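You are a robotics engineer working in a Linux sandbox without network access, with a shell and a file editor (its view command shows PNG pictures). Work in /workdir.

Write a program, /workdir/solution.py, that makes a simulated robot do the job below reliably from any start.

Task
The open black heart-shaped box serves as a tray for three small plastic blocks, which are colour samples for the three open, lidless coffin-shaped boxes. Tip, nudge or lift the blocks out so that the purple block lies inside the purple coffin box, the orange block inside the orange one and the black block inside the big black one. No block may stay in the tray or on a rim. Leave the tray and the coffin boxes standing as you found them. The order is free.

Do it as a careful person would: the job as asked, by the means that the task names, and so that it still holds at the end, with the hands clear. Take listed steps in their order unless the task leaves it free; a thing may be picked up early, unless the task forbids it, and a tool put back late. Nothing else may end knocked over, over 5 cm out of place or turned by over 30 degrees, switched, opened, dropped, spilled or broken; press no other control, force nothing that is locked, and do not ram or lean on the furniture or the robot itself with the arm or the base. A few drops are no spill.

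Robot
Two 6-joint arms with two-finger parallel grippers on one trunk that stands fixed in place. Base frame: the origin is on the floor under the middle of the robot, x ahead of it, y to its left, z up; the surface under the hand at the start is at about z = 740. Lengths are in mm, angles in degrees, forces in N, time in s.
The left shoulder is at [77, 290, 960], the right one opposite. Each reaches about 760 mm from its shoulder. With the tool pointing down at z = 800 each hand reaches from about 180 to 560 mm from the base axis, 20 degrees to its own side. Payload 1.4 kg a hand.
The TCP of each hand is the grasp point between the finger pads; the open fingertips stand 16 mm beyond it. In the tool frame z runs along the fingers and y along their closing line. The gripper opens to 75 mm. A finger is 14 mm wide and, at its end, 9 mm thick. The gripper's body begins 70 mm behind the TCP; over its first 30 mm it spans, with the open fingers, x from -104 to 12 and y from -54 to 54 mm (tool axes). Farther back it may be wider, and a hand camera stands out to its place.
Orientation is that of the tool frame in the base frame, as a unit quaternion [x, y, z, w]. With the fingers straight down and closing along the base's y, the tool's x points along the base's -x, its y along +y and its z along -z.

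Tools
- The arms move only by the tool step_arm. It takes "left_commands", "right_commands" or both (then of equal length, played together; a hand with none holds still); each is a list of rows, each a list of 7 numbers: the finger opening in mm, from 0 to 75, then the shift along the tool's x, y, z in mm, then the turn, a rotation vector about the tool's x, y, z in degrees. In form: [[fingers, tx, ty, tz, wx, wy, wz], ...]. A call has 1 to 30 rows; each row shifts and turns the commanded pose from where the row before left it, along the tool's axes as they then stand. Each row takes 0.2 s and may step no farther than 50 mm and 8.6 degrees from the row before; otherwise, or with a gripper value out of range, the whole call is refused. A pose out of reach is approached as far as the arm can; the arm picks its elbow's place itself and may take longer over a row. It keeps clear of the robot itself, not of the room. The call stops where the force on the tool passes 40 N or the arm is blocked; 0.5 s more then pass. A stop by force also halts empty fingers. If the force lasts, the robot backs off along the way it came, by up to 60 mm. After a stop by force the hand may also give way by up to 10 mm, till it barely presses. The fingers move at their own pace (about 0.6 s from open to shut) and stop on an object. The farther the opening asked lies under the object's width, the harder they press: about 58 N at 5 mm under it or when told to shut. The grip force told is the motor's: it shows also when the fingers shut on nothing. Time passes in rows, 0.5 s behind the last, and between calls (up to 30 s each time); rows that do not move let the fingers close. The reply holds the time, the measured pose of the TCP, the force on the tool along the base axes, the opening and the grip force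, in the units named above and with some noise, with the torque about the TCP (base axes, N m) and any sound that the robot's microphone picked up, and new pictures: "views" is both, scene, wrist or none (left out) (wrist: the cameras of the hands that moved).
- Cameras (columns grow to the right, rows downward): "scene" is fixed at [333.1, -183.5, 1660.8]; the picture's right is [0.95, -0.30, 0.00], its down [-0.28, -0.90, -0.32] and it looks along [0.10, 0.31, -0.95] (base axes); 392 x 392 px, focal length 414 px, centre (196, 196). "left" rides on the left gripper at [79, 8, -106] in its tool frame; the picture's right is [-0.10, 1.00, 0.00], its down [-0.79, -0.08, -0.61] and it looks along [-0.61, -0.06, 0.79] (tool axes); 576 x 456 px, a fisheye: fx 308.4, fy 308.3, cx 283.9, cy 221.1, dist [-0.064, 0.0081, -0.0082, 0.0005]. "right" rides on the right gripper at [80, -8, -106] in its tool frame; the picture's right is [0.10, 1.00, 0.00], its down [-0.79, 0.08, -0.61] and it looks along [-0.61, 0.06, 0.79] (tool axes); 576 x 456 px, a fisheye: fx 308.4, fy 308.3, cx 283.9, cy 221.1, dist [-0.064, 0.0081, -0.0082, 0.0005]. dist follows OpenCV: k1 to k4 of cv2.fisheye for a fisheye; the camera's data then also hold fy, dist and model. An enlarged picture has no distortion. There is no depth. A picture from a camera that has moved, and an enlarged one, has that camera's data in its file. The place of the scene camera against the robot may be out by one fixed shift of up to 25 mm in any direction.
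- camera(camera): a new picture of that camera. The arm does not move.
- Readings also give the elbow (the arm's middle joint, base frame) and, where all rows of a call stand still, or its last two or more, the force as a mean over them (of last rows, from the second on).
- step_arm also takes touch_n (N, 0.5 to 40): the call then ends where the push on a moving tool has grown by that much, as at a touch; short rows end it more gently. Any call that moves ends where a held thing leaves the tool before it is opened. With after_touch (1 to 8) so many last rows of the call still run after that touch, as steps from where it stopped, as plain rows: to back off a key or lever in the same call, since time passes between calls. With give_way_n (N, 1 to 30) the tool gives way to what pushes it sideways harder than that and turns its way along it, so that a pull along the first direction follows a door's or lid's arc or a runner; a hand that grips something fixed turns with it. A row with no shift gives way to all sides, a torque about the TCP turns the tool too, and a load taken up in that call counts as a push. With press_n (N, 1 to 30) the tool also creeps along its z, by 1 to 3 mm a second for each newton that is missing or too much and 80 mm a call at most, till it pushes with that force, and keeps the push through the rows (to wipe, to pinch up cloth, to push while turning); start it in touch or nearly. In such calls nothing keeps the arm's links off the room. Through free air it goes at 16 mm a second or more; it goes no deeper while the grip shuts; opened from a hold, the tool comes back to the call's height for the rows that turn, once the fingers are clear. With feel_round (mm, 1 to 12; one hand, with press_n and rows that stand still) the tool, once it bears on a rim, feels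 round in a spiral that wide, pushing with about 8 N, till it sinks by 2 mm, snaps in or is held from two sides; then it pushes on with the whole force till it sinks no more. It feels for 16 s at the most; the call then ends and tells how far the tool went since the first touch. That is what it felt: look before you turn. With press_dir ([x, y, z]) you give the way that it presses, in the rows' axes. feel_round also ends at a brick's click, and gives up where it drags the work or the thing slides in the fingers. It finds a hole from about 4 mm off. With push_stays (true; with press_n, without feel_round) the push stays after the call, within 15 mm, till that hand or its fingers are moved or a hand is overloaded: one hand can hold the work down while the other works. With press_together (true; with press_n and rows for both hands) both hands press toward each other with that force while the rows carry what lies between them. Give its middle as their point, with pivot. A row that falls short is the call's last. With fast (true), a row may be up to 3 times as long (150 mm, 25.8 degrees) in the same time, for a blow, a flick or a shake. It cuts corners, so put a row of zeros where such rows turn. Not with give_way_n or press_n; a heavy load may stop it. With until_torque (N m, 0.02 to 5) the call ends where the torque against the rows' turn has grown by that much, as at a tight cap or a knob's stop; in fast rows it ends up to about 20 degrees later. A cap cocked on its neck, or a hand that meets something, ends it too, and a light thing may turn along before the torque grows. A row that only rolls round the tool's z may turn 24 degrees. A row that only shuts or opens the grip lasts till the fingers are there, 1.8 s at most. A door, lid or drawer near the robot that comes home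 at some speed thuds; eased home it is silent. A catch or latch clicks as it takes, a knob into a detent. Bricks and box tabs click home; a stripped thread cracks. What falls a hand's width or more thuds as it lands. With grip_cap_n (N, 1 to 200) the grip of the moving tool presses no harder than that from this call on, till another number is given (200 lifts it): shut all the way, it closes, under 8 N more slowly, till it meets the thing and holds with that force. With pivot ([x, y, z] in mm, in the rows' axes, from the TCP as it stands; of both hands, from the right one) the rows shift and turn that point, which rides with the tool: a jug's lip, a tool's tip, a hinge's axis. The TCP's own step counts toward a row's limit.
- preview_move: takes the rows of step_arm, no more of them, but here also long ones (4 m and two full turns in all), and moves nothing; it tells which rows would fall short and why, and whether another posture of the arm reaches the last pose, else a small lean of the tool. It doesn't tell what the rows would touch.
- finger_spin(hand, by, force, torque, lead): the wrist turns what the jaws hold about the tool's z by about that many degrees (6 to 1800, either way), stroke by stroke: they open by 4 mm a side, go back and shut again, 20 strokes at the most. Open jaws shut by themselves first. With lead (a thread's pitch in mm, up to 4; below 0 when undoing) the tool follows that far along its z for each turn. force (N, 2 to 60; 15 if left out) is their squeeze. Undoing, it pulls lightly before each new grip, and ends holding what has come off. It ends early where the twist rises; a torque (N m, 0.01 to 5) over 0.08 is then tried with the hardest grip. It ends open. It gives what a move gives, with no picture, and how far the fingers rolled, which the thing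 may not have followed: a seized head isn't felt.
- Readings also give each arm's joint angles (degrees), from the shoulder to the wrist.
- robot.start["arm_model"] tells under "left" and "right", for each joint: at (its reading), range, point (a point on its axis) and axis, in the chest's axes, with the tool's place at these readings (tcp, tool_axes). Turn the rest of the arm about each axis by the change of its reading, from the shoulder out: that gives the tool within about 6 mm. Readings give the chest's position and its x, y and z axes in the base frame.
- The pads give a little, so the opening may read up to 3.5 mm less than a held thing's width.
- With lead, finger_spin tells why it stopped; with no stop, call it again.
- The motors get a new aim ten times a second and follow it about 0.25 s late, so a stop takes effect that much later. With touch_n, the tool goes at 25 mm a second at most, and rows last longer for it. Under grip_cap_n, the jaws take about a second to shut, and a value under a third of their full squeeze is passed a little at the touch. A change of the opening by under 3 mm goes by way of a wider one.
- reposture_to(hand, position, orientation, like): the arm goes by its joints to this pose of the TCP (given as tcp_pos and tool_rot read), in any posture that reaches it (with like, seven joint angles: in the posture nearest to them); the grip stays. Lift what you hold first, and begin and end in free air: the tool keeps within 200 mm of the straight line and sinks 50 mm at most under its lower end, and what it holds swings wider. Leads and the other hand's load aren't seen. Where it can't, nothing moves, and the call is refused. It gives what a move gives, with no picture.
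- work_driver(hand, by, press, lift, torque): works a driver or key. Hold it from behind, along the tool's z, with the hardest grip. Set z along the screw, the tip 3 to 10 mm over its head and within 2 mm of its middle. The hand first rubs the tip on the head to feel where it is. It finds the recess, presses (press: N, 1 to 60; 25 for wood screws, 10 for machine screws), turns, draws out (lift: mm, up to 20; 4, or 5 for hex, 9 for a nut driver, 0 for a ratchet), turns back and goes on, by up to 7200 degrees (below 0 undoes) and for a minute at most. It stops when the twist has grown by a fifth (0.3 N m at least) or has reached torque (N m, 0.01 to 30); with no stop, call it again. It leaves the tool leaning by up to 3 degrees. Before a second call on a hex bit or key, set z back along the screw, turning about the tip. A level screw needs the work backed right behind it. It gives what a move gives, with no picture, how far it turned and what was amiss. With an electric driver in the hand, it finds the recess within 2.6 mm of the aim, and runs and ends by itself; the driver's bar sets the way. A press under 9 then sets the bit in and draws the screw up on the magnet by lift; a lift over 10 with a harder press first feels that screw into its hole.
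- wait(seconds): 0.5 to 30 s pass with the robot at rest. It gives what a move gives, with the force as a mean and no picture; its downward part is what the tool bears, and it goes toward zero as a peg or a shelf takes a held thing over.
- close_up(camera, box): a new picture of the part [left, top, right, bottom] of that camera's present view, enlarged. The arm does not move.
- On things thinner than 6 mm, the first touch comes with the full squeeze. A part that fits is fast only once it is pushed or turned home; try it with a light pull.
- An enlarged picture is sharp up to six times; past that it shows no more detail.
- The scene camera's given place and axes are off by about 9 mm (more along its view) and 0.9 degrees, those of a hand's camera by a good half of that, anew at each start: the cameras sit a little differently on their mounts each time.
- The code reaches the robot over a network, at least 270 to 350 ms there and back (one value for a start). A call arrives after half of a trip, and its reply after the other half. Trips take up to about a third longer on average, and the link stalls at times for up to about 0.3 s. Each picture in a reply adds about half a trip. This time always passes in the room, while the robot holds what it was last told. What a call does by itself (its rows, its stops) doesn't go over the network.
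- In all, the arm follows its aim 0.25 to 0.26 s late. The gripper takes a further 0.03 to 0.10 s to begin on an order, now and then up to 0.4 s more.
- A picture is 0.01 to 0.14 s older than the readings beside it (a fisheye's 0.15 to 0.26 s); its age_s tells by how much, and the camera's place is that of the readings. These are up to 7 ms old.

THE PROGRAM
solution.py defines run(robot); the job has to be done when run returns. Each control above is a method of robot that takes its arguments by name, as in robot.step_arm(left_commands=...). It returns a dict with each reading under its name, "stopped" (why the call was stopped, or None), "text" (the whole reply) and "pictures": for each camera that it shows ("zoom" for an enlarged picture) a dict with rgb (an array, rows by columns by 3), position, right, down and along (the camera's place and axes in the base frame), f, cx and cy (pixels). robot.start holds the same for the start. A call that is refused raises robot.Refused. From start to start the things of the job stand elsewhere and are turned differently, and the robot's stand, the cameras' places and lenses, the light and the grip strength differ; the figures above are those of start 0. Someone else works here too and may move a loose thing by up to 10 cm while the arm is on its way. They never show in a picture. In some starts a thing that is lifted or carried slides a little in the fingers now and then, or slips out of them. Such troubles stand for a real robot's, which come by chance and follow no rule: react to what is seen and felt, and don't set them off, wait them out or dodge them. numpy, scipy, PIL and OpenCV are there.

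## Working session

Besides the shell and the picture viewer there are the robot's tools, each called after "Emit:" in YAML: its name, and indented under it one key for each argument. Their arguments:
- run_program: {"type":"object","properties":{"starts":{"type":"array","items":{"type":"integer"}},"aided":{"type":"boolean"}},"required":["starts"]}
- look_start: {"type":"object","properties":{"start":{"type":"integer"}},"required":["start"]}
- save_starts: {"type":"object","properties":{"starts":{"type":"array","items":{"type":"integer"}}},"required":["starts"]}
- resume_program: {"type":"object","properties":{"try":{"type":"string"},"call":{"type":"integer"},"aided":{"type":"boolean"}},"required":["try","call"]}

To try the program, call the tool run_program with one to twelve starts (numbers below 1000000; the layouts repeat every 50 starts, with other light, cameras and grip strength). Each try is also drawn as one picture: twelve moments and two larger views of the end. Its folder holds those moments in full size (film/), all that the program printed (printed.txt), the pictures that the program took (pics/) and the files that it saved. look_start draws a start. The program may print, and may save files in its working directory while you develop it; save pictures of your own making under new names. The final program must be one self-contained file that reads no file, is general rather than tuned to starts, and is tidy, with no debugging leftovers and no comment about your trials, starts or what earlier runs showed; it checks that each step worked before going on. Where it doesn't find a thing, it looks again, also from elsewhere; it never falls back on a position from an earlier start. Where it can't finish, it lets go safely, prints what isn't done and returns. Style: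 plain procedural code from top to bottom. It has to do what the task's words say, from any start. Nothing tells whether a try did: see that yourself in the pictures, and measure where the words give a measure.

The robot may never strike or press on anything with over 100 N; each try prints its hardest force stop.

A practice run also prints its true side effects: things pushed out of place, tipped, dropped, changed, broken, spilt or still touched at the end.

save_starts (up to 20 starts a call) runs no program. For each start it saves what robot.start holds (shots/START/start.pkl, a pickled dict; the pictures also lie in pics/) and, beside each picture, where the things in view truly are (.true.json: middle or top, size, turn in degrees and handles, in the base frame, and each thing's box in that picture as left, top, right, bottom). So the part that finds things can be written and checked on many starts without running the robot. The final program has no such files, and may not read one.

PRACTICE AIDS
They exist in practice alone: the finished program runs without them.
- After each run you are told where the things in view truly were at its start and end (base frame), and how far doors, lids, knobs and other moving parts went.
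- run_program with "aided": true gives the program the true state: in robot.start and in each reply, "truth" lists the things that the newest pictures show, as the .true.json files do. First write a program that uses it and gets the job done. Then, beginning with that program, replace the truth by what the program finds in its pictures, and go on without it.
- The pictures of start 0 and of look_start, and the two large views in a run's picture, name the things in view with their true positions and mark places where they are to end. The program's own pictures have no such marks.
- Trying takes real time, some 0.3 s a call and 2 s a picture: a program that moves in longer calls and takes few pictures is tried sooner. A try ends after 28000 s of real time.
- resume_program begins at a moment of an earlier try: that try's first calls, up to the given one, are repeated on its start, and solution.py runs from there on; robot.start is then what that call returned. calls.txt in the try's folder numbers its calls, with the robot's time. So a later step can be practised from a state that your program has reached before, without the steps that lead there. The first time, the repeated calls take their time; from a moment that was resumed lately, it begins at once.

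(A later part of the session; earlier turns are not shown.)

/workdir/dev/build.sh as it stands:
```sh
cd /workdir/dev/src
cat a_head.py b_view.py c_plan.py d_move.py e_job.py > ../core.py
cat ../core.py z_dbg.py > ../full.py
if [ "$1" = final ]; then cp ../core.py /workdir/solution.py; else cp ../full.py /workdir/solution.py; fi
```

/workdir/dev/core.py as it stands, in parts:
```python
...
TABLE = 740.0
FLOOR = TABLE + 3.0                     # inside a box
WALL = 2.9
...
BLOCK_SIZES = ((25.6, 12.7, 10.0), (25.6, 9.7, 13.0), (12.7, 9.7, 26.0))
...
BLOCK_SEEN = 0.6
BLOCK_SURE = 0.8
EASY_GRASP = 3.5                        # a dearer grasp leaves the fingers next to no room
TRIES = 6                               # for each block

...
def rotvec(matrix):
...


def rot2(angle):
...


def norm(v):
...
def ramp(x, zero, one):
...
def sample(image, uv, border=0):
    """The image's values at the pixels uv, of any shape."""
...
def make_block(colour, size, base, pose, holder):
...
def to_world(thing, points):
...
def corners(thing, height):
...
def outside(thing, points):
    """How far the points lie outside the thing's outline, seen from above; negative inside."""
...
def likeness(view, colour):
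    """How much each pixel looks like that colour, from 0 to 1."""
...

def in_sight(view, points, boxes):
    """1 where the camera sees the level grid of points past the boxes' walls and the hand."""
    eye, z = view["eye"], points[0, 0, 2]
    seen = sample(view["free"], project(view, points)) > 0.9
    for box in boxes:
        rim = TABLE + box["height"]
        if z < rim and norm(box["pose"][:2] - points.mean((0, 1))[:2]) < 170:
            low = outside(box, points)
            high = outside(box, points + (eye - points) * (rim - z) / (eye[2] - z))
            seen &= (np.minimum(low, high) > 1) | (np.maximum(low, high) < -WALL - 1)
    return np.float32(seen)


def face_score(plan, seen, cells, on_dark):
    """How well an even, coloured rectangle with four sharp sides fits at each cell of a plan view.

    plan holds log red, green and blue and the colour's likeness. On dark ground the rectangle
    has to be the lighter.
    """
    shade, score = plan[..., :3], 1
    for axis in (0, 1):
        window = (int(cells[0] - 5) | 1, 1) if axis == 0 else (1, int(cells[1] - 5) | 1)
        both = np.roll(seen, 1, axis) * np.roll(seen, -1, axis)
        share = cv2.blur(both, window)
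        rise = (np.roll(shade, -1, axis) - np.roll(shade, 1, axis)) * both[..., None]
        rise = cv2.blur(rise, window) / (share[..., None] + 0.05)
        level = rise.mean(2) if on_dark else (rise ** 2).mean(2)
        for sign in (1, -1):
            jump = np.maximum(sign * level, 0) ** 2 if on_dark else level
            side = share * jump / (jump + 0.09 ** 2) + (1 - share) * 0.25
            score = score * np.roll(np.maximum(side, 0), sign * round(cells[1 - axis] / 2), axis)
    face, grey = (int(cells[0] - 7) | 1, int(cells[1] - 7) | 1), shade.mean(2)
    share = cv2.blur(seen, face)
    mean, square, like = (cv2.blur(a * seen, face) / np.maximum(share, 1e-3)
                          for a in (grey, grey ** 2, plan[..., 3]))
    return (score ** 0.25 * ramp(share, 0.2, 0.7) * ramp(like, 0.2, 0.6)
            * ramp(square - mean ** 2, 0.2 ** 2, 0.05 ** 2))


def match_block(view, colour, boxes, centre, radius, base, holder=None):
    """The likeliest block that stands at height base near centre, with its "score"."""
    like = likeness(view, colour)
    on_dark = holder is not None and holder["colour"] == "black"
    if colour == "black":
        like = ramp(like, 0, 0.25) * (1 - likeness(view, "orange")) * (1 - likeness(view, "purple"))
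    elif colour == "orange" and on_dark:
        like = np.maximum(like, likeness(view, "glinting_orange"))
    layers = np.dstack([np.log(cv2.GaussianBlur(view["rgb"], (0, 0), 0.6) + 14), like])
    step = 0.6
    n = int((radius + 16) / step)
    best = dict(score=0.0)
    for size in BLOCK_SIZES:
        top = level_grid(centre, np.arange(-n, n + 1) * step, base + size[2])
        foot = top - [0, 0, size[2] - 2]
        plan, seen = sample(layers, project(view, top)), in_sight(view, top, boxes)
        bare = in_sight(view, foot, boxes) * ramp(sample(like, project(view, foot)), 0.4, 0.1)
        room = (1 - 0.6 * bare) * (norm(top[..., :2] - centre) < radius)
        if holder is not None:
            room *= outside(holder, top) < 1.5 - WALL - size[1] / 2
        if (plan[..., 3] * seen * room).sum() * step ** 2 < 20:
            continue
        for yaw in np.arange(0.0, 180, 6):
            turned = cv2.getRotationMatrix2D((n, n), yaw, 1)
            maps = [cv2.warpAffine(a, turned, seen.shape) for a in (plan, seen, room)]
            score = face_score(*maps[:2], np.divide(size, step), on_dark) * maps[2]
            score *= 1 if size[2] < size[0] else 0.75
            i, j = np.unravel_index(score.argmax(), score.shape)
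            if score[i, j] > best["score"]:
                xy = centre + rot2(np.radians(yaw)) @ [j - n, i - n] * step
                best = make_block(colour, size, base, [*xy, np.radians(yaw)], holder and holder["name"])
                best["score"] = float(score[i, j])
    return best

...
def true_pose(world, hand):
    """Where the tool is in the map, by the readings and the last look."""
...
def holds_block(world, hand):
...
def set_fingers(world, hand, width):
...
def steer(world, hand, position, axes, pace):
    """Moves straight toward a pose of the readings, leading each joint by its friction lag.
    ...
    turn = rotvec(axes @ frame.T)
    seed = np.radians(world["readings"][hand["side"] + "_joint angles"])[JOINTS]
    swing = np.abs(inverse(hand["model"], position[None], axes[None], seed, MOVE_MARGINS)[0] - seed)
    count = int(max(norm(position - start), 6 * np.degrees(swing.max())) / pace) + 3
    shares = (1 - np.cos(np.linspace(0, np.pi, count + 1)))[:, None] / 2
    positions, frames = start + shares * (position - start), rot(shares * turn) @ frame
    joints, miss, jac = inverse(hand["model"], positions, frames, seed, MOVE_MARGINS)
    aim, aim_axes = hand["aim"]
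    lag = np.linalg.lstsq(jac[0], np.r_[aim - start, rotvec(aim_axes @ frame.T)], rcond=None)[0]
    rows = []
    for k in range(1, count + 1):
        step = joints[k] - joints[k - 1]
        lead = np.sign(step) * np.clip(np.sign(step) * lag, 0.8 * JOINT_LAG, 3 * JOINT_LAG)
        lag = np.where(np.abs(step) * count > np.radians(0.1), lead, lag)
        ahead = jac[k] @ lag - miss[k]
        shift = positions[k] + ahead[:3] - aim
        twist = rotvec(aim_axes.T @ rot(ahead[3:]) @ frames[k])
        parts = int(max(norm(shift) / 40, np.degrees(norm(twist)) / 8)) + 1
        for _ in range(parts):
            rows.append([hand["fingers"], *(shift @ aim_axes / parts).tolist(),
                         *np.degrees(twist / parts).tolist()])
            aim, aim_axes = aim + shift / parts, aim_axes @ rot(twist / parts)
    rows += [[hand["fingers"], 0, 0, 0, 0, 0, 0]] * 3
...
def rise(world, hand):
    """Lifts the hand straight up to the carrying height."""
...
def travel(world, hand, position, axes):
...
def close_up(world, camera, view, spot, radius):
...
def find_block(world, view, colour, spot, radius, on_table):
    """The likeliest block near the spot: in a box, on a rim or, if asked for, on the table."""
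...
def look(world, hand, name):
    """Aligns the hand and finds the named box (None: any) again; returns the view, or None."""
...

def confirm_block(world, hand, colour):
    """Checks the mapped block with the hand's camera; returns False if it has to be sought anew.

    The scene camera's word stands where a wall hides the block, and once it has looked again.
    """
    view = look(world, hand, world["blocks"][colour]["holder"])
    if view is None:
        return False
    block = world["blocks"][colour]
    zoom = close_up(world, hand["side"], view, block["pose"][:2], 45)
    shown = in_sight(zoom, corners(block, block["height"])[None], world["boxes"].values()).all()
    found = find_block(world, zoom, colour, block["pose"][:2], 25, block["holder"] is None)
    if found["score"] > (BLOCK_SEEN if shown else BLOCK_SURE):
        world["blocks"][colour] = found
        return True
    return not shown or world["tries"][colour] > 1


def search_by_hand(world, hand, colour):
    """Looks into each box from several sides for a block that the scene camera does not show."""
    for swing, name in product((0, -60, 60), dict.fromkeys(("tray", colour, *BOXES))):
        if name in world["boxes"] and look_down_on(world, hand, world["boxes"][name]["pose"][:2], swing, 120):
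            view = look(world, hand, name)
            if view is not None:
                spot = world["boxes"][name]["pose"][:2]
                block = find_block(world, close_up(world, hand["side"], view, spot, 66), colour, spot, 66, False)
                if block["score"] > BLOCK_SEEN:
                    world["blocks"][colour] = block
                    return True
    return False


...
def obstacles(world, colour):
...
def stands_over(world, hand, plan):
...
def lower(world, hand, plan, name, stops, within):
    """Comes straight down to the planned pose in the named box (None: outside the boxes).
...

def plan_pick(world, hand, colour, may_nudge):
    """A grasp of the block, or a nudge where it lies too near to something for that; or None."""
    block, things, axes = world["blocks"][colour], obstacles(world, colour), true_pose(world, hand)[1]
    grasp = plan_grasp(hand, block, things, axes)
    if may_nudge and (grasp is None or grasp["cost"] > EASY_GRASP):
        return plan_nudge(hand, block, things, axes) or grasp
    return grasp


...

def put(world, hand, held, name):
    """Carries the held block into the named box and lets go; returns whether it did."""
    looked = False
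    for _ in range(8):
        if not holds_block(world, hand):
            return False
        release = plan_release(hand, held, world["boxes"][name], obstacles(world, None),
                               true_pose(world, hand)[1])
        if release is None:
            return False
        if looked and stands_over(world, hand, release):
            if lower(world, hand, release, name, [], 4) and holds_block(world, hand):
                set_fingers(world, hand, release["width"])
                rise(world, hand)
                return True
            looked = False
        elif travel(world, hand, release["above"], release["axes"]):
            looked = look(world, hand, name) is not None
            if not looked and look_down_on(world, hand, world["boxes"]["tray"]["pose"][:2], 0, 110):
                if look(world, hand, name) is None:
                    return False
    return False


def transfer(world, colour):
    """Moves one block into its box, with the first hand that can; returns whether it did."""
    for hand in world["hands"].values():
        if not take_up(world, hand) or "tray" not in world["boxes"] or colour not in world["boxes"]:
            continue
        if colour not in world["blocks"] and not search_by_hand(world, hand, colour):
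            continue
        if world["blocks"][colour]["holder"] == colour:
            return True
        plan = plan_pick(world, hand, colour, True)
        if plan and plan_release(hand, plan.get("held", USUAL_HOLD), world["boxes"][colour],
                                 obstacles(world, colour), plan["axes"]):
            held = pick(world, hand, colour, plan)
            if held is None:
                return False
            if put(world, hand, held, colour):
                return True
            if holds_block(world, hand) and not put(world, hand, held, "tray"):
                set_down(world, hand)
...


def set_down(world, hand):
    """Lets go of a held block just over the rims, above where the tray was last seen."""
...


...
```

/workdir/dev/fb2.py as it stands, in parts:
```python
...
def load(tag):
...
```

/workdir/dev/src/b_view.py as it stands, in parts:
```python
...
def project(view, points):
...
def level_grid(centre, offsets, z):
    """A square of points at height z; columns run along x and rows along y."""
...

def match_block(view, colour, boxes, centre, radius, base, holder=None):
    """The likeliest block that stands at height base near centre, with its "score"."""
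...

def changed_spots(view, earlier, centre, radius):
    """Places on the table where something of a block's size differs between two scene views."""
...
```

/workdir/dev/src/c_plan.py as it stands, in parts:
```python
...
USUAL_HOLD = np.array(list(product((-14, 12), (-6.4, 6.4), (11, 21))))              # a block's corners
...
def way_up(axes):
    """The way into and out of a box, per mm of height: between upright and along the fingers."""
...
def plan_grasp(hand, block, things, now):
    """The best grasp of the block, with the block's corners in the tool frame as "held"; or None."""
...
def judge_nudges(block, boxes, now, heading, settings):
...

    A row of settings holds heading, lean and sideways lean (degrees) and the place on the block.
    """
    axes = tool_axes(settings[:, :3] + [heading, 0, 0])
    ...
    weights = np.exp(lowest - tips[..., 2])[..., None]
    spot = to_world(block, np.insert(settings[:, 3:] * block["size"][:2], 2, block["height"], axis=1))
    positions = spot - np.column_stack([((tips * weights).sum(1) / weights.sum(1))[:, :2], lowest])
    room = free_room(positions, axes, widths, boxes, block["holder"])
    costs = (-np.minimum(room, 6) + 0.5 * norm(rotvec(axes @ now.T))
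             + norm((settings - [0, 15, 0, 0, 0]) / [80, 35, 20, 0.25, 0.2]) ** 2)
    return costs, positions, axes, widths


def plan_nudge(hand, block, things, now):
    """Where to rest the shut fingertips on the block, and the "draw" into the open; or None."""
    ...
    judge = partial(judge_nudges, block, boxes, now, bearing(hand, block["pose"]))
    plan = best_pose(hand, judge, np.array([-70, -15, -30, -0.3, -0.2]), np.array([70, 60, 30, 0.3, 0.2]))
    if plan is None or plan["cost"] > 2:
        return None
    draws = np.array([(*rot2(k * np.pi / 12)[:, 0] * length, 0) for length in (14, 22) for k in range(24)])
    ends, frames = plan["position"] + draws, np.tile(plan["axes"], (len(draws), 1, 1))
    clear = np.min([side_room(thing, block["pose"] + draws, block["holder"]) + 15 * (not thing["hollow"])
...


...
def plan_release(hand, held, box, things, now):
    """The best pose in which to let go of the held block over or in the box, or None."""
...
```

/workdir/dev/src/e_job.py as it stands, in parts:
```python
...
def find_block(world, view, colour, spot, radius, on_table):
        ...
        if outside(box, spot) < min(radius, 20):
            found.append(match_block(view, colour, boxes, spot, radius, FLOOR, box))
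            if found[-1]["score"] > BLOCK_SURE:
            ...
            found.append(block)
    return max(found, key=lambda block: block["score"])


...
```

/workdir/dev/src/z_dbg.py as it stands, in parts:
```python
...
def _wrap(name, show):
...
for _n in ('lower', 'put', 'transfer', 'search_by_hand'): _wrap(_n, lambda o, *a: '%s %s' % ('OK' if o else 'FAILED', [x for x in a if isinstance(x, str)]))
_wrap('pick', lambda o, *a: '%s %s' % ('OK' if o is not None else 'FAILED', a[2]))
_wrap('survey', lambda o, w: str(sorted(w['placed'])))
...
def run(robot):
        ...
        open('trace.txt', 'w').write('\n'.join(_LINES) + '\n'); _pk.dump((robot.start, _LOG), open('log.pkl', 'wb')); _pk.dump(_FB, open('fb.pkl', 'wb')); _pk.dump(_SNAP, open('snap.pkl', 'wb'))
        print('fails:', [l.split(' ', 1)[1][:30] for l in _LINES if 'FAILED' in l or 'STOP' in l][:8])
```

```bash
cd /workdir/dev; python - <<'E'
s=open('src/d_move.py').read()
s=s.replace('''    lag = np.linalg.lstsq(jac[0], np.r_[aim - start, rotvec(aim_axes @ frame.T)], rcond=None)[0]
    rows = []
''','''    at_rest = np.linalg.lstsq(jac[0], np.r_[aim - start, rotvec(aim_axes @ frame.T)], rcond=None)[0]
    play = 1.0 if norm(position - start) > 12 else 0.5      # a short move takes up less of the play
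    lag, rows = at_rest, []
''')
s=s.replace("ahead = jac[k] @ lag - miss[k]","ahead = jac[k] @ (at_rest + play * (lag - at_rest)) - miss[k]")
open('src/d_move.py','w').write(s)

s=open('src/c_plan.py').read()
s=s.replace('''    A row of settings holds heading, lean and sideways lean (degrees) and the place on the block.
''','''    A row of settings holds heading, lean and sideways lean (degrees) and the place along the block.
''')
s=s.replace('''    spot = to_world(block, np.insert(settings[:, 3:] * block["size"][:2], 2, block["height"], axis=1))
''','''    spot = to_world(block, settings[:, 3:] * [block["size"][0], 0, 0] + [0, 0, block["height"]])
''')
s=s.replace("norm((settings - [0, 15, 0, 0, 0]) / [80, 35, 20, 0.25, 0.2]) ** 2)","norm((settings - [0, 15, 0, 0]) / [80, 35, 20, 0.25]) ** 2)")
s=s.replace("np.array([-70, -15, -30, -0.3, -0.2]), np.array([70, 60, 30, 0.3, 0.2]))","np.array([-70, -15, -30, -0.25]), np.array([70, 60, 30, 0.25]))")
s=s.replace('''plan["cost"] > 2:''','''plan["cost"] > 4:''')
s=s.replace('''    draws = np.array([(*rot2(k * np.pi / 12)[:, 0] * length, 0) for length in (14, 22) for k in range(24)])
''','''    # Drawn crosswise, the block would roll over.
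    draws = np.array([(*rot2(block["pose"][2] + np.radians(angle))[:, 0] * length, 0)
                      for length in (-30, -18, 18, 30) for angle in range(-40, 41, 10)])
''')
open('src/c_plan.py','w').write(s)

s=open('src/b_view.py').read()
s=s.replace('''def face_score(plan, seen, cells, on_dark):
    """How well an even, coloured rectangle with four sharp sides fits at each cell of a plan view.

    plan holds log red, green and blue and the colour's likeness. On dark ground the rectangle
    has to be the lighter.
''','''def face_score(plan, seen, cells, on_dark, uneven):
    """How well an even, coloured rectangle with four sharp sides fits at each cell of a plan view.

    plan holds log red, green and blue and the colour's likeness. On dark ground the rectangle
    has to be the lighter. One that is partly shaded keeps the share "uneven" of its score.
''')
s=s.replace('''            * ramp(square - mean ** 2, 0.2 ** 2, 0.05 ** 2))''','''            * (uneven + (1 - uneven) * ramp(square - mean ** 2, 0.2 ** 2, 0.05 ** 2)))''')
s=s.replace('''    step = 0.6
''','''    uneven = UNEVEN[0] if colour == "black" or (holder is not None and holder["colour"] == colour) else UNEVEN[1]
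    step = 0.6
''')
s=s.replace("np.divide(size, step), on_dark)","np.divide(size, step), on_dark, uneven)")
s=s.replace("def in_sight(","UNEVEN = [0.6, 0.85]\n\n\ndef in_sight(")
open('src/b_view.py','w').write(s)

s=open('src/e_job.py').read()
a=s.index("def confirm_block("); b=s.index("def search_by_hand")
s=s[:a]+'''def in_full_view(world, view, block):
    return in_sight(view, corners(block, block["height"])[None], world["boxes"].values()).all()


def confirm_block(world, hand, colour):
    """Checks the mapped block with the hand's camera; returns False if it has to be sought anew.

    The scene camera's word stands where a wall hides the block, and once it has looked again.
    """
    view = look(world, hand, world["blocks"][colour]["holder"])
    if view is None:
        return False
    block = world["blocks"][colour]
    zoom = close_up(world, hand["side"], view, block["pose"][:2], 45)
    found = find_block(world, zoom, colour, block["pose"][:2], 25, block["holder"] is None)
    if found["score"] > BLOCK_SURE and in_full_view(world, zoom, found):
        world["blocks"][colour] = found
        return True
    if found["score"] > BLOCK_SEEN and norm(found["pose"][:2] - block["pose"][:2]) < 6:
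        return True
    return not in_full_view(world, zoom, block) or world["tries"][colour] > 1


'''+s[b:]
a=s.index("def plan_pick("); b=s.index("def put(world")
s=s[:a]+'''def plan_pick(world, hand, colour):
    """A grasp of the block, or a nudge where it lies too near to something for that; or None.

    On every third try a tight grasp goes before a nudge.
    """
    block, things, axes = world["blocks"][colour], obstacles(world, colour), true_pose(world, hand)[1]
    grasp = plan_grasp(hand, block, things, axes)
    if grasp and (grasp["cost"] < EASY_GRASP or world["tries"][colour] % 3 == 0):
        return grasp
    return plan_nudge(hand, block, things, axes) or grasp


def approach(world, hand, colour, plan):
    """Takes the hand over the block and plans anew from what it sees there; returns that plan."""
    for _ in range(3):
        hand["fingers"] = max(plan["width"], 25.0)
        if not travel(world, hand, plan["above"], plan["axes"]) or not confirm_block(world, hand, colour):
            return None
        plan = plan_pick(world, hand, colour)
        if plan is None or world["blocks"][colour]["holder"] == colour:
            return None
        if stands_over(world, hand, plan):
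            break
    return plan


def nudge(world, hand, colour, plan):
    """Rests the shut fingertips lightly on the block and draws it into the open."""
    set_fingers(world, hand, 0)
    hover = dict(plan, position=plan["position"] + 4 * way_up(plan["axes"]))
    if lower(world, hand, hover, world["blocks"][colour]["holder"], [], 2.5):
        for offset in ([0, 0, -3], plan["draw"] - [0, 0, 2.5]):
            steer(world, hand, plan["position"] + offset - hand["shift"], hand["turn"].T @ plan["axes"], 4)
    rise(world, hand)


def pick(world, hand, colour, grasp):
    """Grasps and lifts the block; returns whether the hand holds it."""
    set_fingers(world, hand, grasp["width"])
    if not lower(world, hand, grasp, world["blocks"][colour]["holder"], [15], 2.5):
        return False
    set_fingers(world, hand, 0)
    if not holds_block(world, hand):
        set_fingers(world, hand, grasp["width"])
        return False
    del world["blocks"][colour]
    rise(world, hand)
    return holds_block(world, hand)


'''+s[b:]
a=s.index("        plan = plan_pick(world, hand, colour, True)"); b=s.index("def set_down")
s=s[:a]+'''        plan = plan_pick(world, hand, colour)
        if plan is None or not plan_release(hand, plan.get("held", USUAL_HOLD), world["boxes"][colour],
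                                            obstacles(world, colour), plan["axes"]):
            continue
        plan = approach(world, hand, colour, plan)
        if plan and "draw" in plan:
            nudge(world, hand, colour, plan)
        elif plan and pick(world, hand, colour, plan):
            if put(world, hand, plan["held"], colour):
                return True
            if holds_block(world, hand) and not put(world, hand, plan["held"], "tray"):
                set_down(world, hand)
        return False
    return False


'''+s[b:]
open('src/e_job.py','w').write(s)
s=open('src/a_head.py').read()
s=s.replace("TRIES = 6 ","TRIES = 10")
open('src/a_head.py','w').write(s)
s=open('src/z_dbg.py').read()
s=s.replace("_wrap('pick', lambda o, *a: '%s %s' % ('OK' if o is not None else 'FAILED', a[2]))","_wrap('pick', lambda o, *a: '%s %s' % ('OK' if o else 'FAILED', a[2]))\n_wrap('approach', lambda o, *a: '' if o else 'FAILED ' + a[2])")
s=s.replace("[l.split(' ', 1)[1][:30] for l in _LINES if 'FAILED' in l or 'STOP' in l][:8]","[' '.join(l.split()[1:4:2]) for l in _LINES if ('FAILED' in l and 'transfer' not in l) or 'STOP' in l or ' nudge ' in l][:12]")
open('src/z_dbg.py','w').write(s)
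E
sh build.sh; cat > fb5.py <<'E'
from fb2 import *
import core
out=[]
tags=[d.split('/')[-1] for d in sorted(glob.glob('../runs/01[46]_*'))]
for tag in tags[int(sys.argv[1])::2]:
    last={}
    for f in load(tag):
        s0=f['found']['score']
        if s0>0.9 or (s0==0 and f['colour']!='black'): continue
        key=(f['colour'],round(s0,1),tuple(np.round(f['spot']/10)),f['view']['eye'][2]>1500)
        if key in last: continue
        last[key]=1
        o=find_block(dict(boxes=f['boxes']),f['view'],f['colour'],f['spot'],f['radius'],f['on_table'])
        sh=lambda o:'%.2f %s'%(o['score'],'%s h%d z%d %s'%(o['holder'],o['height'],o['base'],np.r_[o['pose'][:2],np.degrees(o['pose'][2])].round()) if 'pose' in o else '')
        if o['score']>0.5 and o['score']-s0>0.05: print(tag[-3:],f['n'],f['colour'][0],'S' if key[3] else 'H',sh(f['found']),'->',sh(o),flush=True)
E
export OMP_NUM_THREADS=1; (timeout 560 python fb5.py 0 > ga.txt &  timeout 560 python fb5.py 1 > gb.txt; wait); cat ga.txt gb.txt | tr -d '[]' | sed -e 's/\. / /g' -e 's/  */ /g' -e 's/z743 //g'
```

```text
101 111 p H 0.59 None h26 z782 516 59 156 -> 0.80 None h10 z782 521 53 138.
101 142 p S 0.46 purple h26 601 83 150 -> 0.65 None h13 z770 591 87 66.
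101 149 o H 0.55 None h26 z740 406 -17 36 -> 0.72 None h10 z740 405 -30 144.
103 99 b S 0.82 tray h10 465 21 132 -> 0.90 tray h10 465 21 138.
106 167 p S 0.85 tray h10 585 101 144 -> 0.94 tray h10 585 101 138.
106 199 p S 0.85 tray h10 585 101 144 -> 0.94 tray h10 585 101 138.
106 205 p H 0.79 tray h13 581 102 144 -> 0.93 tray h10 585 101 138.
106 219 p H 0.45 tray h13 570 99 144 -> 0.84 tray h10 574 101 138.
106 222 p H 0.67 tray h26 566 102 0 -> 0.85 tray h10 574 101 138.
106 225 p H 0.60 tray h26 578 107 0 -> 0.73 tray h13 574 103 150.
106 246 p S 0.63 tray h26 581 95 0 -> 0.87 tray h10 577 100 138.
106 246 p S 0.45 purple h26 628 160 156 -> 0.71 None h13 z770 622 163 48.
106 252 p H 0.46 tray h13 571 98 144 -> 0.83 tray h10 577 101 138.
106 271 p S 0.43 purple h26 629 160 150 -> 0.71 None h13 z770 622 163 48.
106 277 p H 0.48 tray h13 571 97 144 -> 0.83 tray h10 577 100 138.
t55 38 o H 0.00 tray h10 470 33 174 -> 0.98 tray h10 487 15 138.
t55 72 o H 0.69 tray h26 482 25 84 -> 0.98 tray h10 490 17 138.
t83 43 o H 0.00 tray h10 529 34 174 -> 0.98 tray h10 545 16 138.
t83 117 b S 0.30 black h10 627 -34 30 -> 0.59 black h13 679 -48 132.
102 146 o H 0.50 tray h26 436 -51 108 -> 0.62 None h13 z782 426 -54 156.
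102 160 o H 0.73 tray h13 444 -42 132 -> 0.81 tray h10 444 -42 138.
102 163 o H 0.44 tray h26 431 -39 138 -> 0.61 tray h10 444 -40 132.
102 320 p S 0.80 tray h13 495 2 162 -> 0.94 tray h10 495 3 144.
102 323 p H 0.83 tray h13 492 4 162 -> 0.93 tray h10 494 3 150.
102 341 p S 0.73 tray h13 497 2 162 -> 0.93 tray h10 498 3 144.
102 342 p S 0.33 purple h13 579 20 150 -> 0.65 None h13 z770 588 8 36.
107 39 p S 0.87 tray h13 504 -24 162 -> 0.94 tray h13 504 -24 162.
107 64 p S 0.84 tray h13 504 -24 162 -> 0.94 tray h13 504 -23 162.
107 120 p H 0.87 tray h13 506 -23 156 -> 0.93 tray h13 506 -23 162.
```

```bash
cd /workdir/dev; python - <<'E'
s=open('src/b_view.py').read()
a=s.index("def match_block("); b=s.index("def changed_spots")
s=s[:a]+'''def match_block(view, colour, boxes, centre, radius, box=None, on_rim=False):
    """The likeliest block near centre, with its "score": in the box, on its rim, or on the table."""
    holder = None if on_rim else box
    base = TABLE if box is None else TABLE + box["height"] if on_rim else FLOOR
    on_dark = holder is not None and holder["colour"] == "black"
    stands_out = colour != "black" and (box is None or box["colour"] != colour)
    uneven = 0.85 if stands_out else 0.0 if holder is None else 0.5
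    like = likeness(view, colour)
    if colour == "black":
        like = ramp(like, 0, 0.25) * (1 - likeness(view, "orange")) * (1 - likeness(view, "purple"))
    elif colour == "orange" and on_dark:
        like = np.maximum(like, likeness(view, "glinting_orange"))
    layers = np.dstack([np.log(cv2.GaussianBlur(view["rgb"], (0, 0), 0.6) + 14), like])
    step = 0.6
    n = int((radius + 16) / step)
    best = dict(score=0.0)
    for size in BLOCK_SIZES:
        top = level_grid(centre, np.arange(-n, n + 1) * step, base + size[2])
        foot = top - [0, 0, size[2] - 2]
        plan, seen = sample(layers, project(view, top)), in_sight(view, top, boxes)
        bare = in_sight(view, foot, boxes) * ramp(sample(like, project(view, foot)), 0.4, 0.1)
        room = (1 - 0.6 * bare) * (norm(top[..., :2] - centre) < radius)
        if on_rim:
            room *= np.abs(outside(box, top) + WALL / 2) < 4
        elif box is not None:
            room *= outside(box, top) < 1.5 - WALL - size[1] / 2
        else:
            room *= np.all([outside(other, top) > 3 for other in boxes], 0)
        if (plan[..., 3] * seen * room).sum() * step ** 2 < 20:
            continue
        for yaw in np.arange(0.0, 180, 6):
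            turn = cv2.getRotationMatrix2D((n, n), yaw, 1)
            maps = [cv2.warpAffine(a, turn, seen.shape) for a in (plan, seen, room)]
            score = face_score(*maps[:2], np.divide(size, step), on_dark, uneven) * maps[2]
            score *= 1 if size[2] < size[0] else 0.75
            i, j = np.unravel_index(score.argmax(), score.shape)
            if score[i, j] > best["score"]:
                xy = centre + rot2(np.radians(yaw)) @ [j - n, i - n] * step
                best = make_block(colour, size, base, [*xy, np.radians(yaw)], holder and holder["name"])
                best["score"] = float(score[i, j])
    return best


'''+s[b:]
s=s.replace("UNEVEN = [0.6, 0.85]\n\n\n","")
open('src/b_view.py','w').write(s)
s=open('src/e_job.py').read()
a=s.index("            found.append(match_block(view, colour, boxes, spot, radius, FLOOR, box))"); b=s.index('    return max(found, key=lambda block: block["score"])')
s=s[:a]+'''            found.append(match_block(view, colour, boxes, spot, radius, box))
            if found[-1]["score"] > BLOCK_SURE:
                return found[-1]
            if found[-1]["score"] < BLOCK_SEEN:
                found.append(match_block(view, colour, boxes, spot, radius, box, on_rim=True))
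    if on_table:
        found.append(match_block(view, colour, boxes, spot, radius))
'''+s[b:]
open('src/e_job.py','w').write(s)
E
sh build.sh; sed -i "s/if o\['score'\]>0.5 and o\['score'\]-s0>0.05:/if o['score']>0.42 and s0<0.6:/" fb5.py; export OMP_NUM_THREADS=1; (timeout 560 python fb5.py 0 > ga.txt &  timeout 560 python fb5.py 1 > gb.txt; wait); cat ga.txt gb.txt | tr -d '[]' | sed -e 's/\. / /g' -e 's/  */ /g' -e 's/z743 //g' | sed -e 's/\([SH] [0-9.]*\).*->/\1 ->/' | awk '{printf "%s; ", $0} NR%2==0{print ""}'
```

```text
t58 108 b S 0.36 -> 0.43 None h26 z770 631 128 18.; 101 111 p H 0.59 -> 0.80 None h10 z782 521 53 138.; 
101 142 p S 0.46 -> 0.49 purple h26 601 83 150.; 101 149 o H 0.55 -> 0.72 None h10 z740 405 -30 144.; 
103 68 o S 0.35 -> 0.45 None h10 z770 426 -25 144.; 103 94 o S 0.55 -> 0.60 None h13 z782 474 -22 0.; 
106 68 o S 0.45 -> 0.47 orange h26 378 -19 78.; 106 110 p H 0.47 -> 0.48 tray h13 575 108 144.; 
106 127 p H 0.49 -> 0.49 tray h13 575 107 144.; 106 219 p H 0.45 -> 0.84 tray h10 574 101 138.; 
106 246 p S 0.45 -> 0.47 purple h26 628 160 156.; 106 252 p H 0.46 -> 0.83 tray h10 577 101 138.; 
106 271 p S 0.43 -> 0.46 purple h26 628 160 156.; 106 277 p H 0.48 -> 0.83 tray h10 577 100 138.; 
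t55 38 o H 0.00 -> 0.98 tray h10 487 15 138.; t83 43 o H 0.00 -> 0.98 tray h10 545 16 138.; 
t83 117 b S 0.30 -> 0.50 black h13 679 -48 132.; t83 117 b S 0.39 -> 0.49 None h13 z770 421 -100 12.; 
102 120 p H 0.49 -> 0.49 tray h13 492 15 144.; 102 146 o H 0.50 -> 0.50 tray h26 436 -51 108.; 
102 163 o H 0.44 -> 0.61 tray h10 444 -40 132.; 102 200 p H 0.56 -> 0.56 tray h13 497 13 150.; 
102 341 p S 0.46 -> 0.46 purple h13 527 85 24.; 107 242 o S 0.39 -> 0.42 None h26 z770 351 -115 0.; 
```

```bash
cd /workdir/dev; cat full.py x3_tail.py > ../solution.py
```

```text
(no output)
```

Emit:
run_program:
  starts: [102,106,107,109]

```text
start 102: the program ran to its end; ended at 563 s after 166 calls; force stops 0; side effects: none; picture: runs/017_start102/film.png
truly, at the start (base frame, mm): broken-off print support middle [453.0, 14.0, 748.0], turned -45.0 degrees; coffin box middle [554.0, -89.0, 759.0], turned -45.0 degrees; broken-off print support middle [488.0, 7.0, 748.0], turned -45.0 degrees; small coffin box middle [563.0, 69.0, 755.0], turned 41.0 degrees; broken-off print support middle [460.0, -21.0, 748.0], turned -45.0 degrees; small coffin box middle [348.0, -79.0, 755.0], turned 51.0 degrees; tuck of the large white mailer box middle [515.0, -232.0, 806.0], turned to 86.0 degrees (shut 0.0, open 90.0); lid of the large white mailer box middle [518.0, -291.0, 817.0], turned to 192.4 degrees (shut 0.0, open 205.0); right dust flap of the large white mailer box middle [432.0, -399.0, 844.0], turned to 125.0 degrees (shut 0.0, open 200.0); heart box middle [461.0, 8.0, 761.0], turned -135.0 degrees; steel rod middle [528.0, -178.0, 744.0], turned -135.0 degrees; gridded measuring board middle [516.0, -352.0, 752.0], turned -130.0 degrees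; large white mailer box middle [523.0, -397.0, 794.0], turned -177.0 degrees; left dust flap of the large white mailer box middle [605.0, -391.0, 848.0], turned to 96.0 degrees (shut 0.0, open 200.0); sticky note pack middle [641.0, 132.0, 744.0], turned -135.0 degrees; ghost earrings on card middle [657.0, 182.0, 747.0], turned -135.0 degrees
truly, at the end (base frame, mm): broken-off print support middle [560.0, -79.0, 748.0], turned -75.0 degrees; coffin box middle [552.0, -86.0, 759.0], turned -44.0 degrees; broken-off print support middle [589.0, 35.0, 748.0], turned -34.0 degrees; small coffin box middle [596.0, 22.0, 755.0], turned 41.0 degrees; broken-off print support middle [334.0, -60.0, 748.0], turned -78.0 degrees; small coffin box middle [348.0, -79.0, 755.0], turned 51.0 degrees; right dust flap of the large white mailer box middle [432.0, -399.0, 844.0], turned to 125.0 degrees (shut 0.0, open 200.0); lid of the large white mailer box middle [518.0, -291.0, 817.0], turned to 192.4 degrees (shut 0.0, open 205.0); tuck of the large white mailer box middle [515.0, -232.0, 806.0], turned to 86.0 degrees (shut 0.0, open 90.0); large white mailer box middle [523.0, -397.0, 794.0], turned -177.0 degrees; tuck of the brown mailer box middle [468.0, -586.0, 884.0], turned to 78.0 degrees (shut 0.0, open 90.0); right dust flap of the brown mailer box middle [376.0, -583.0, 810.0], turned to 96.0 degrees (shut 0.0, open 200.0); gridded measuring board middle [516.0, -352.0, 752.0], turned -130.0 degrees; left dust flap of the large white mailer box middle [605.0, -391.0, 848.0], turned to 96.0 degrees (shut 0.0, open 200.0); lid of the brown mailer box middle [461.0, -593.0, 834.0], turned to 104.0 degrees (shut 0.0, open 205.0); power key of the postal scale middle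 [226.0, -572.0, 759.0], slid to -0.0 (shut 0.0, open 2.0)
truly, parts that move: tuck of the large white mailer box turns from 0 (shut) to 90 (open) degrees: 86 at the start, 86 to 86 on the way, 86 at the end; lid of the large white mailer box turns from 0 (shut) to 205 (open) degrees: 192.4 at the start, 192.4 to 192.4 on the way, 192.4 at the end; right dust flap of the large white mailer box turns from 0 (shut) to 200 (open) degrees: 125 at the start, 125 to 125 on the way, 125 at the end; left dust flap of the large white mailer box turns from 0 (shut) to 200 (open) degrees: 96 at the start, 96 to 96 on the way, 96 at the end; pill case lid turns from 0 (shut) to 115 (open) degrees: -0 at the start, -0 to -0 on the way, -0 at the end; tuck of the brown mailer box turns from 0 (shut) to 90 (open) degrees: 78 at the start, 78 to 78 on the way, 78 at the end; right dust flap of the brown mailer box turns from 0 (shut) to 200 (open) degrees: 96 at the start, 96 to 96 on the way, 96 at the end; lid of the brown mailer box turns from 0 (shut) to 205 (open) degrees: 104 at the start, 104 to 104 on the way, 104 at the end
The purple block is seen in its coffin box.
The orange block is seen in its coffin box.
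The black block is seen in its coffin box.
fails: ["put ['purple']", "put ['orange']"]

start 106: the program ran to its end; ended at 974 s after 286 calls; force stops 0; side effects: none; picture: runs/017_start106/film.png
truly, at the start (base frame, mm): broken-off print support middle [523.0, 85.0, 748.0], turned -45.0 degrees; coffin box middle [625.0, -18.0, 759.0], turned -45.0 degrees; broken-off print support middle [559.0, 78.0, 748.0], turned -45.0 degrees; small coffin box middle [635.0, 165.0, 755.0], turned -131.0 degrees; broken-off print support middle [530.0, 49.0, 748.0], turned -45.0 degrees; small coffin box middle [371.0, -71.0, 755.0], turned 171.0 degrees; heart box middle [531.0, 78.0, 761.0], turned -135.0 degrees; right dust flap of the large white mailer box middle [502.0, -328.0, 844.0], turned to 125.0 degrees (shut 0.0, open 200.0); tuck of the large white mailer box middle [586.0, -161.0, 806.0], turned to 86.0 degrees (shut 0.0, open 90.0); lid of the large white mailer box middle [589.0, -221.0, 817.0], turned to 192.4 degrees (shut 0.0, open 205.0); small coffin box lid middle [164.0, -372.0, 745.0], turned -135.0 degrees; steel rod middle [599.0, -107.0, 744.0], turned -135.0 degrees; sticky note pack middle [711.0, 202.0, 744.0], turned -135.0 degrees; gridded measuring board middle [587.0, -282.0, 752.0], turned -130.0 degrees
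truly, at the end (base frame, mm): broken-off print support middle [644.0, -21.0, 748.0], turned -15.0 degrees; coffin box middle [625.0, -18.0, 759.0], turned -45.0 degrees; broken-off print support middle [659.0, 148.0, 748.0], turned -35.0 degrees; small coffin box middle [635.0, 165.0, 755.0], turned -131.0 degrees; broken-off print support middle [366.0, -87.0, 748.0], turned -98.0 degrees; small coffin box middle [371.0, -71.0, 755.0], turned 171.0 degrees; right dust flap of the large white mailer box middle [502.0, -328.0, 844.0], turned to 125.0 degrees (shut 0.0, open 200.0); right dust flap of the brown mailer box middle [447.0, -512.0, 810.0], turned to 96.0 degrees (shut 0.0, open 200.0); power key of the postal scale middle [296.0, -501.0, 759.0], slid to -0.0 (shut 0.0, open 2.0); small coffin box lid middle [164.0, -372.0, 745.0], turned -135.0 degrees; tuck of the brown mailer box middle [538.0, -516.0, 884.0], turned to 78.0 degrees (shut 0.0, open 90.0); lid of the brown mailer box middle [532.0, -522.0, 834.0], turned to 104.0 degrees (shut 0.0, open 205.0); lid of the large white mailer box middle [589.0, -221.0, 817.0], turned to 192.4 degrees (shut 0.0, open 205.0); large white mailer box middle [594.0, -326.0, 794.0], turned -177.0 degrees; small coffin box lid middle [90.0, -445.0, 745.0], turned -135.0 degrees; postal scale tare button middle [218.0, -579.0, 759.0], slid to -0.0 (shut 0.0, open 2.0)
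truly, parts that move: right dust flap of the large white mailer box turns from 0 (shut) to 200 (open) degrees: 125 at the start, 125 to 125 on the way, 125 at the end; tuck of the large white mailer box turns from 0 (shut) to 90 (open) degrees: 86 at the start, 86 to 86 on the way, 86 at the end; lid of the large white mailer box turns from 0 (shut) to 205 (open) degrees: 192.4 at the start, 192.4 to 192.4 on the way, 192.4 at the end; right dust flap of the brown mailer box turns from 0 (shut) to 200 (open) degrees: 96 at the start, 96 to 96 on the way, 96 at the end; power key of the postal scale slides from 0 (shut) to 2 (open) mm: -0 at the start, -0 to -0 on the way, -0 at the end; tuck of the brown mailer box turns from 0 (shut) to 90 (open) degrees: 78 at the start, 78 to 78 on the way, 78 at the end; lid of the brown mailer box turns from 0 (shut) to 205 (open) degrees: 104 at the start, 104 to 104 on the way, 104 at the end; postal scale tare button slides from 0 (shut) to 2 (open) mm: -0 at the start, -0 to -0 on the way, -0 at the end
The purple block is seen in its coffin box.
The orange block is seen in its coffin box.
The black block is seen in its coffin box.
fails: ["put ['purple']", "put ['orange']", 'nudge to', 'pick purple', 'nudge to', 'nudge to']

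start 107: the program ran to its end; ended at 1111 s after 301 calls; force stops 0; side effects: none; picture: runs/017_start107/film.png
truly, at the start (base frame, mm): broken-off print support middle [488.0, -21.0, 748.0], turned -45.0 degrees; coffin box middle [589.0, -124.0, 759.0], turned -45.0 degrees; broken-off print support middle [523.0, -28.0, 748.0], turned -45.0 degrees; small coffin box middle [614.0, 34.0, 755.0], turned 56.0 degrees; broken-off print support middle [495.0, -57.0, 748.0], turned -45.0 degrees; small coffin box middle [367.0, -131.0, 755.0], turned 16.0 degrees; tuck of the large white mailer box middle [551.0, -267.0, 806.0], turned to 86.0 degrees (shut 0.0, open 90.0); heart box middle [496.0, -28.0, 761.0], turned -135.0 degrees; right dust flap of the large white mailer box middle [467.0, -434.0, 844.0], turned to 125.0 degrees (shut 0.0, open 200.0); lid of the large white mailer box middle [554.0, -327.0, 817.0], turned to 192.4 degrees (shut 0.0, open 205.0); steel rod middle [563.0, -213.0, 744.0], turned -135.0 degrees; gridded measuring board middle [551.0, -388.0, 752.0], turned -130.0 degrees; large white mailer box middle [559.0, -432.0, 794.0], turned -177.0 degrees; small coffin box lid middle [128.0, -478.0, 745.0], turned -135.0 degrees
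truly, at the end (base frame, mm): broken-off print support middle [605.0, -126.0, 748.0], turned -48.0 degrees; coffin box middle [589.0, -124.0, 759.0], turned -45.0 degrees; broken-off print support middle [574.0, 85.0, 748.0], turned -43.0 degrees; small coffin box middle [586.0, 76.0, 755.0], turned 55.0 degrees; broken-off print support middle [357.0, -119.0, 748.0], turned -55.0 degrees; small coffin box middle [367.0, -131.0, 755.0], turned 16.0 degrees; right dust flap of the large white mailer box middle [467.0, -434.0, 844.0], turned to 125.0 degrees (shut 0.0, open 200.0); lid of the large white mailer box middle [554.0, -327.0, 817.0], turned to 192.4 degrees (shut 0.0, open 205.0); tuck of the large white mailer box middle [551.0, -267.0, 806.0], turned to 86.0 degrees (shut 0.0, open 90.0); large white mailer box middle [559.0, -432.0, 794.0], turned -177.0 degrees; gridded measuring board middle [551.0, -388.0, 752.0], turned -130.0 degrees; small coffin box lid middle [128.0, -478.0, 745.0], turned -135.0 degrees; right dust flap of the brown mailer box middle [412.0, -618.0, 810.0], turned to 96.0 degrees (shut 0.0, open 200.0); tuck of the brown mailer box middle [503.0, -622.0, 884.0], turned to 78.0 degrees (shut 0.0, open 90.0); left dust flap of the large white mailer box middle [640.0, -426.0, 848.0], turned to 96.0 degrees (shut 0.0, open 200.0); steel rod middle [563.0, -213.0, 744.0], turned -135.0 degrees
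truly, parts that move: tuck of the large white mailer box turns from 0 (shut) to 90 (open) degrees: 86 at the start, 86 to 86 on the way, 86 at the end; right dust flap of the large white mailer box turns from 0 (shut) to 200 (open) degrees: 125 at the start, 125 to 125 on the way, 125 at the end; lid of the large white mailer box turns from 0 (shut) to 205 (open) degrees: 192.4 at the start, 192.4 to 192.4 on the way, 192.4 at the end; right dust flap of the brown mailer box turns from 0 (shut) to 200 (open) degrees: 96 at the start, 96 to 96 on the way, 96 at the end; tuck of the brown mailer box turns from 0 (shut) to 90 (open) degrees: 78 at the start, 78 to 78 on the way, 78 at the end; left dust flap of the large white mailer box turns from 0 (shut) to 200 (open) degrees: 96 at the start, 96 to 96 on the way, 96 at the end; pill case lid turns from 0 (shut) to 115 (open) degrees: -0 at the start, -0 to -0 on the way, -0 at the end; power key of the postal scale slides from 0 (shut) to 2 (open) mm: -0 at the start, -0 to -0 on the way, -0 at the end
The purple block is seen in its coffin box.
The orange block is seen in its coffin box.
The black block is seen in its coffin box.
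fails: ["put ['purple']", "put ['orange']", "lower ['tray']", 'pick purple', 'nudge to', 'pick purple', 'nudge to', 'nudge to', 'nudge to']

start 109: the program ran to its end; ended at 698 s after 208 calls; force stops 0; side effects: none; picture: runs/017_start109/film.png
truly, at the start (base frame, mm): broken-off print support middle [523.0, 85.0, 748.0], turned -45.0 degrees; coffin box middle [625.0, -18.0, 759.0], turned -45.0 degrees; broken-off print support middle [559.0, 78.0, 748.0], turned -45.0 degrees; small coffin box middle [631.0, 140.0, 755.0], turned 33.0 degrees; broken-off print support middle [530.0, 49.0, 748.0], turned -45.0 degrees; small coffin box middle [416.0, -57.0, 755.0], turned 131.0 degrees; heart box middle [531.0, 78.0, 761.0], turned -135.0 degrees; tuck of the large white mailer box middle [586.0, -161.0, 806.0], turned to 86.0 degrees (shut 0.0, open 90.0); right dust flap of the large white mailer box middle [502.0, -328.0, 844.0], turned to 125.0 degrees (shut 0.0, open 200.0); lid of the large white mailer box middle [589.0, -221.0, 817.0], turned to 192.4 degrees (shut 0.0, open 205.0); steel rod middle [599.0, -107.0, 744.0], turned -135.0 degrees; small coffin box lid middle [164.0, -372.0, 745.0], turned -135.0 degrees; gridded measuring board middle [587.0, -282.0, 752.0], turned -130.0 degrees; large white mailer box middle [594.0, -326.0, 794.0], turned -177.0 degrees; left dust flap of the large white mailer box middle [676.0, -320.0, 848.0], turned to 96.0 degrees (shut 0.0, open 200.0)
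truly, at the end (base frame, mm): broken-off print support middle [649.0, -14.0, 748.0], turned -18.0 degrees; coffin box middle [625.0, -18.0, 759.0], turned -45.0 degrees; broken-off print support middle [632.0, 142.0, 749.0], turned 123.0 degrees; small coffin box middle [631.0, 140.0, 755.0], turned 33.0 degrees; broken-off print support middle [409.0, -68.0, 748.0], turned -125.0 degrees; small coffin box middle [416.0, -57.0, 755.0], turned 131.0 degrees; right dust flap of the large white mailer box middle [502.0, -328.0, 844.0], turned to 125.0 degrees (shut 0.0, open 200.0); right dust flap of the brown mailer box middle [447.0, -512.0, 810.0], turned to 96.0 degrees (shut 0.0, open 200.0); power key of the postal scale middle [296.0, -501.0, 759.0], slid to -0.0 (shut 0.0, open 2.0); small coffin box lid middle [164.0, -372.0, 745.0], turned -135.0 degrees; tuck of the brown mailer box middle [538.0, -516.0, 884.0], turned to 78.0 degrees (shut 0.0, open 90.0); lid of the brown mailer box middle [532.0, -522.0, 834.0], turned to 104.0 degrees (shut 0.0, open 205.0); lid of the large white mailer box middle [589.0, -221.0, 817.0], turned to 192.4 degrees (shut 0.0, open 205.0); large white mailer box middle [594.0, -326.0, 794.0], turned -177.0 degrees; postal scale tare button middle [218.0, -579.0, 759.0], slid to -0.0 (shut 0.0, open 2.0); postal scale middle [318.0, -601.0, 749.0], turned -135.0 degrees
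truly, parts that move: tuck of the large white mailer box turns from 0 (shut) to 90 (open) degrees: 86 at the start, 86 to 86 on the way, 86 at the end; right dust flap of the large white mailer box turns from 0 (shut) to 200 (open) degrees: 125 at the start, 125 to 125 on the way, 125 at the end; lid of the large white mailer box turns from 0 (shut) to 205 (open) degrees: 192.4 at the start, 192.4 to 192.4 on the way, 192.4 at the end; left dust flap of the large white mailer box turns from 0 (shut) to 200 (open) degrees: 96 at the start, 96 to 96 on the way, 96 at the end; right dust flap of the brown mailer box turns from 0 (shut) to 200 (open) degrees: 96 at the start, 96 to 96 on the way, 96 at the end; power key of the postal scale slides from 0 (shut) to 2 (open) mm: -0 at the start, -0 to -0 on the way, -0 at the end; tuck of the brown mailer box turns from 0 (shut) to 90 (open) degrees: 78 at the start, 78 to 78 on the way, 78 at the end; lid of the brown mailer box turns from 0 (shut) to 205 (open) degrees: 104 at the start, 104 to 104 on the way, 104 at the end
The purple block is seen in its coffin box.
The orange block is seen in its coffin box.
The black block is seen in its coffin box.
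fails: ["put ['purple']", "put ['orange']", 'nudge to', "lower ['purple']"]
```

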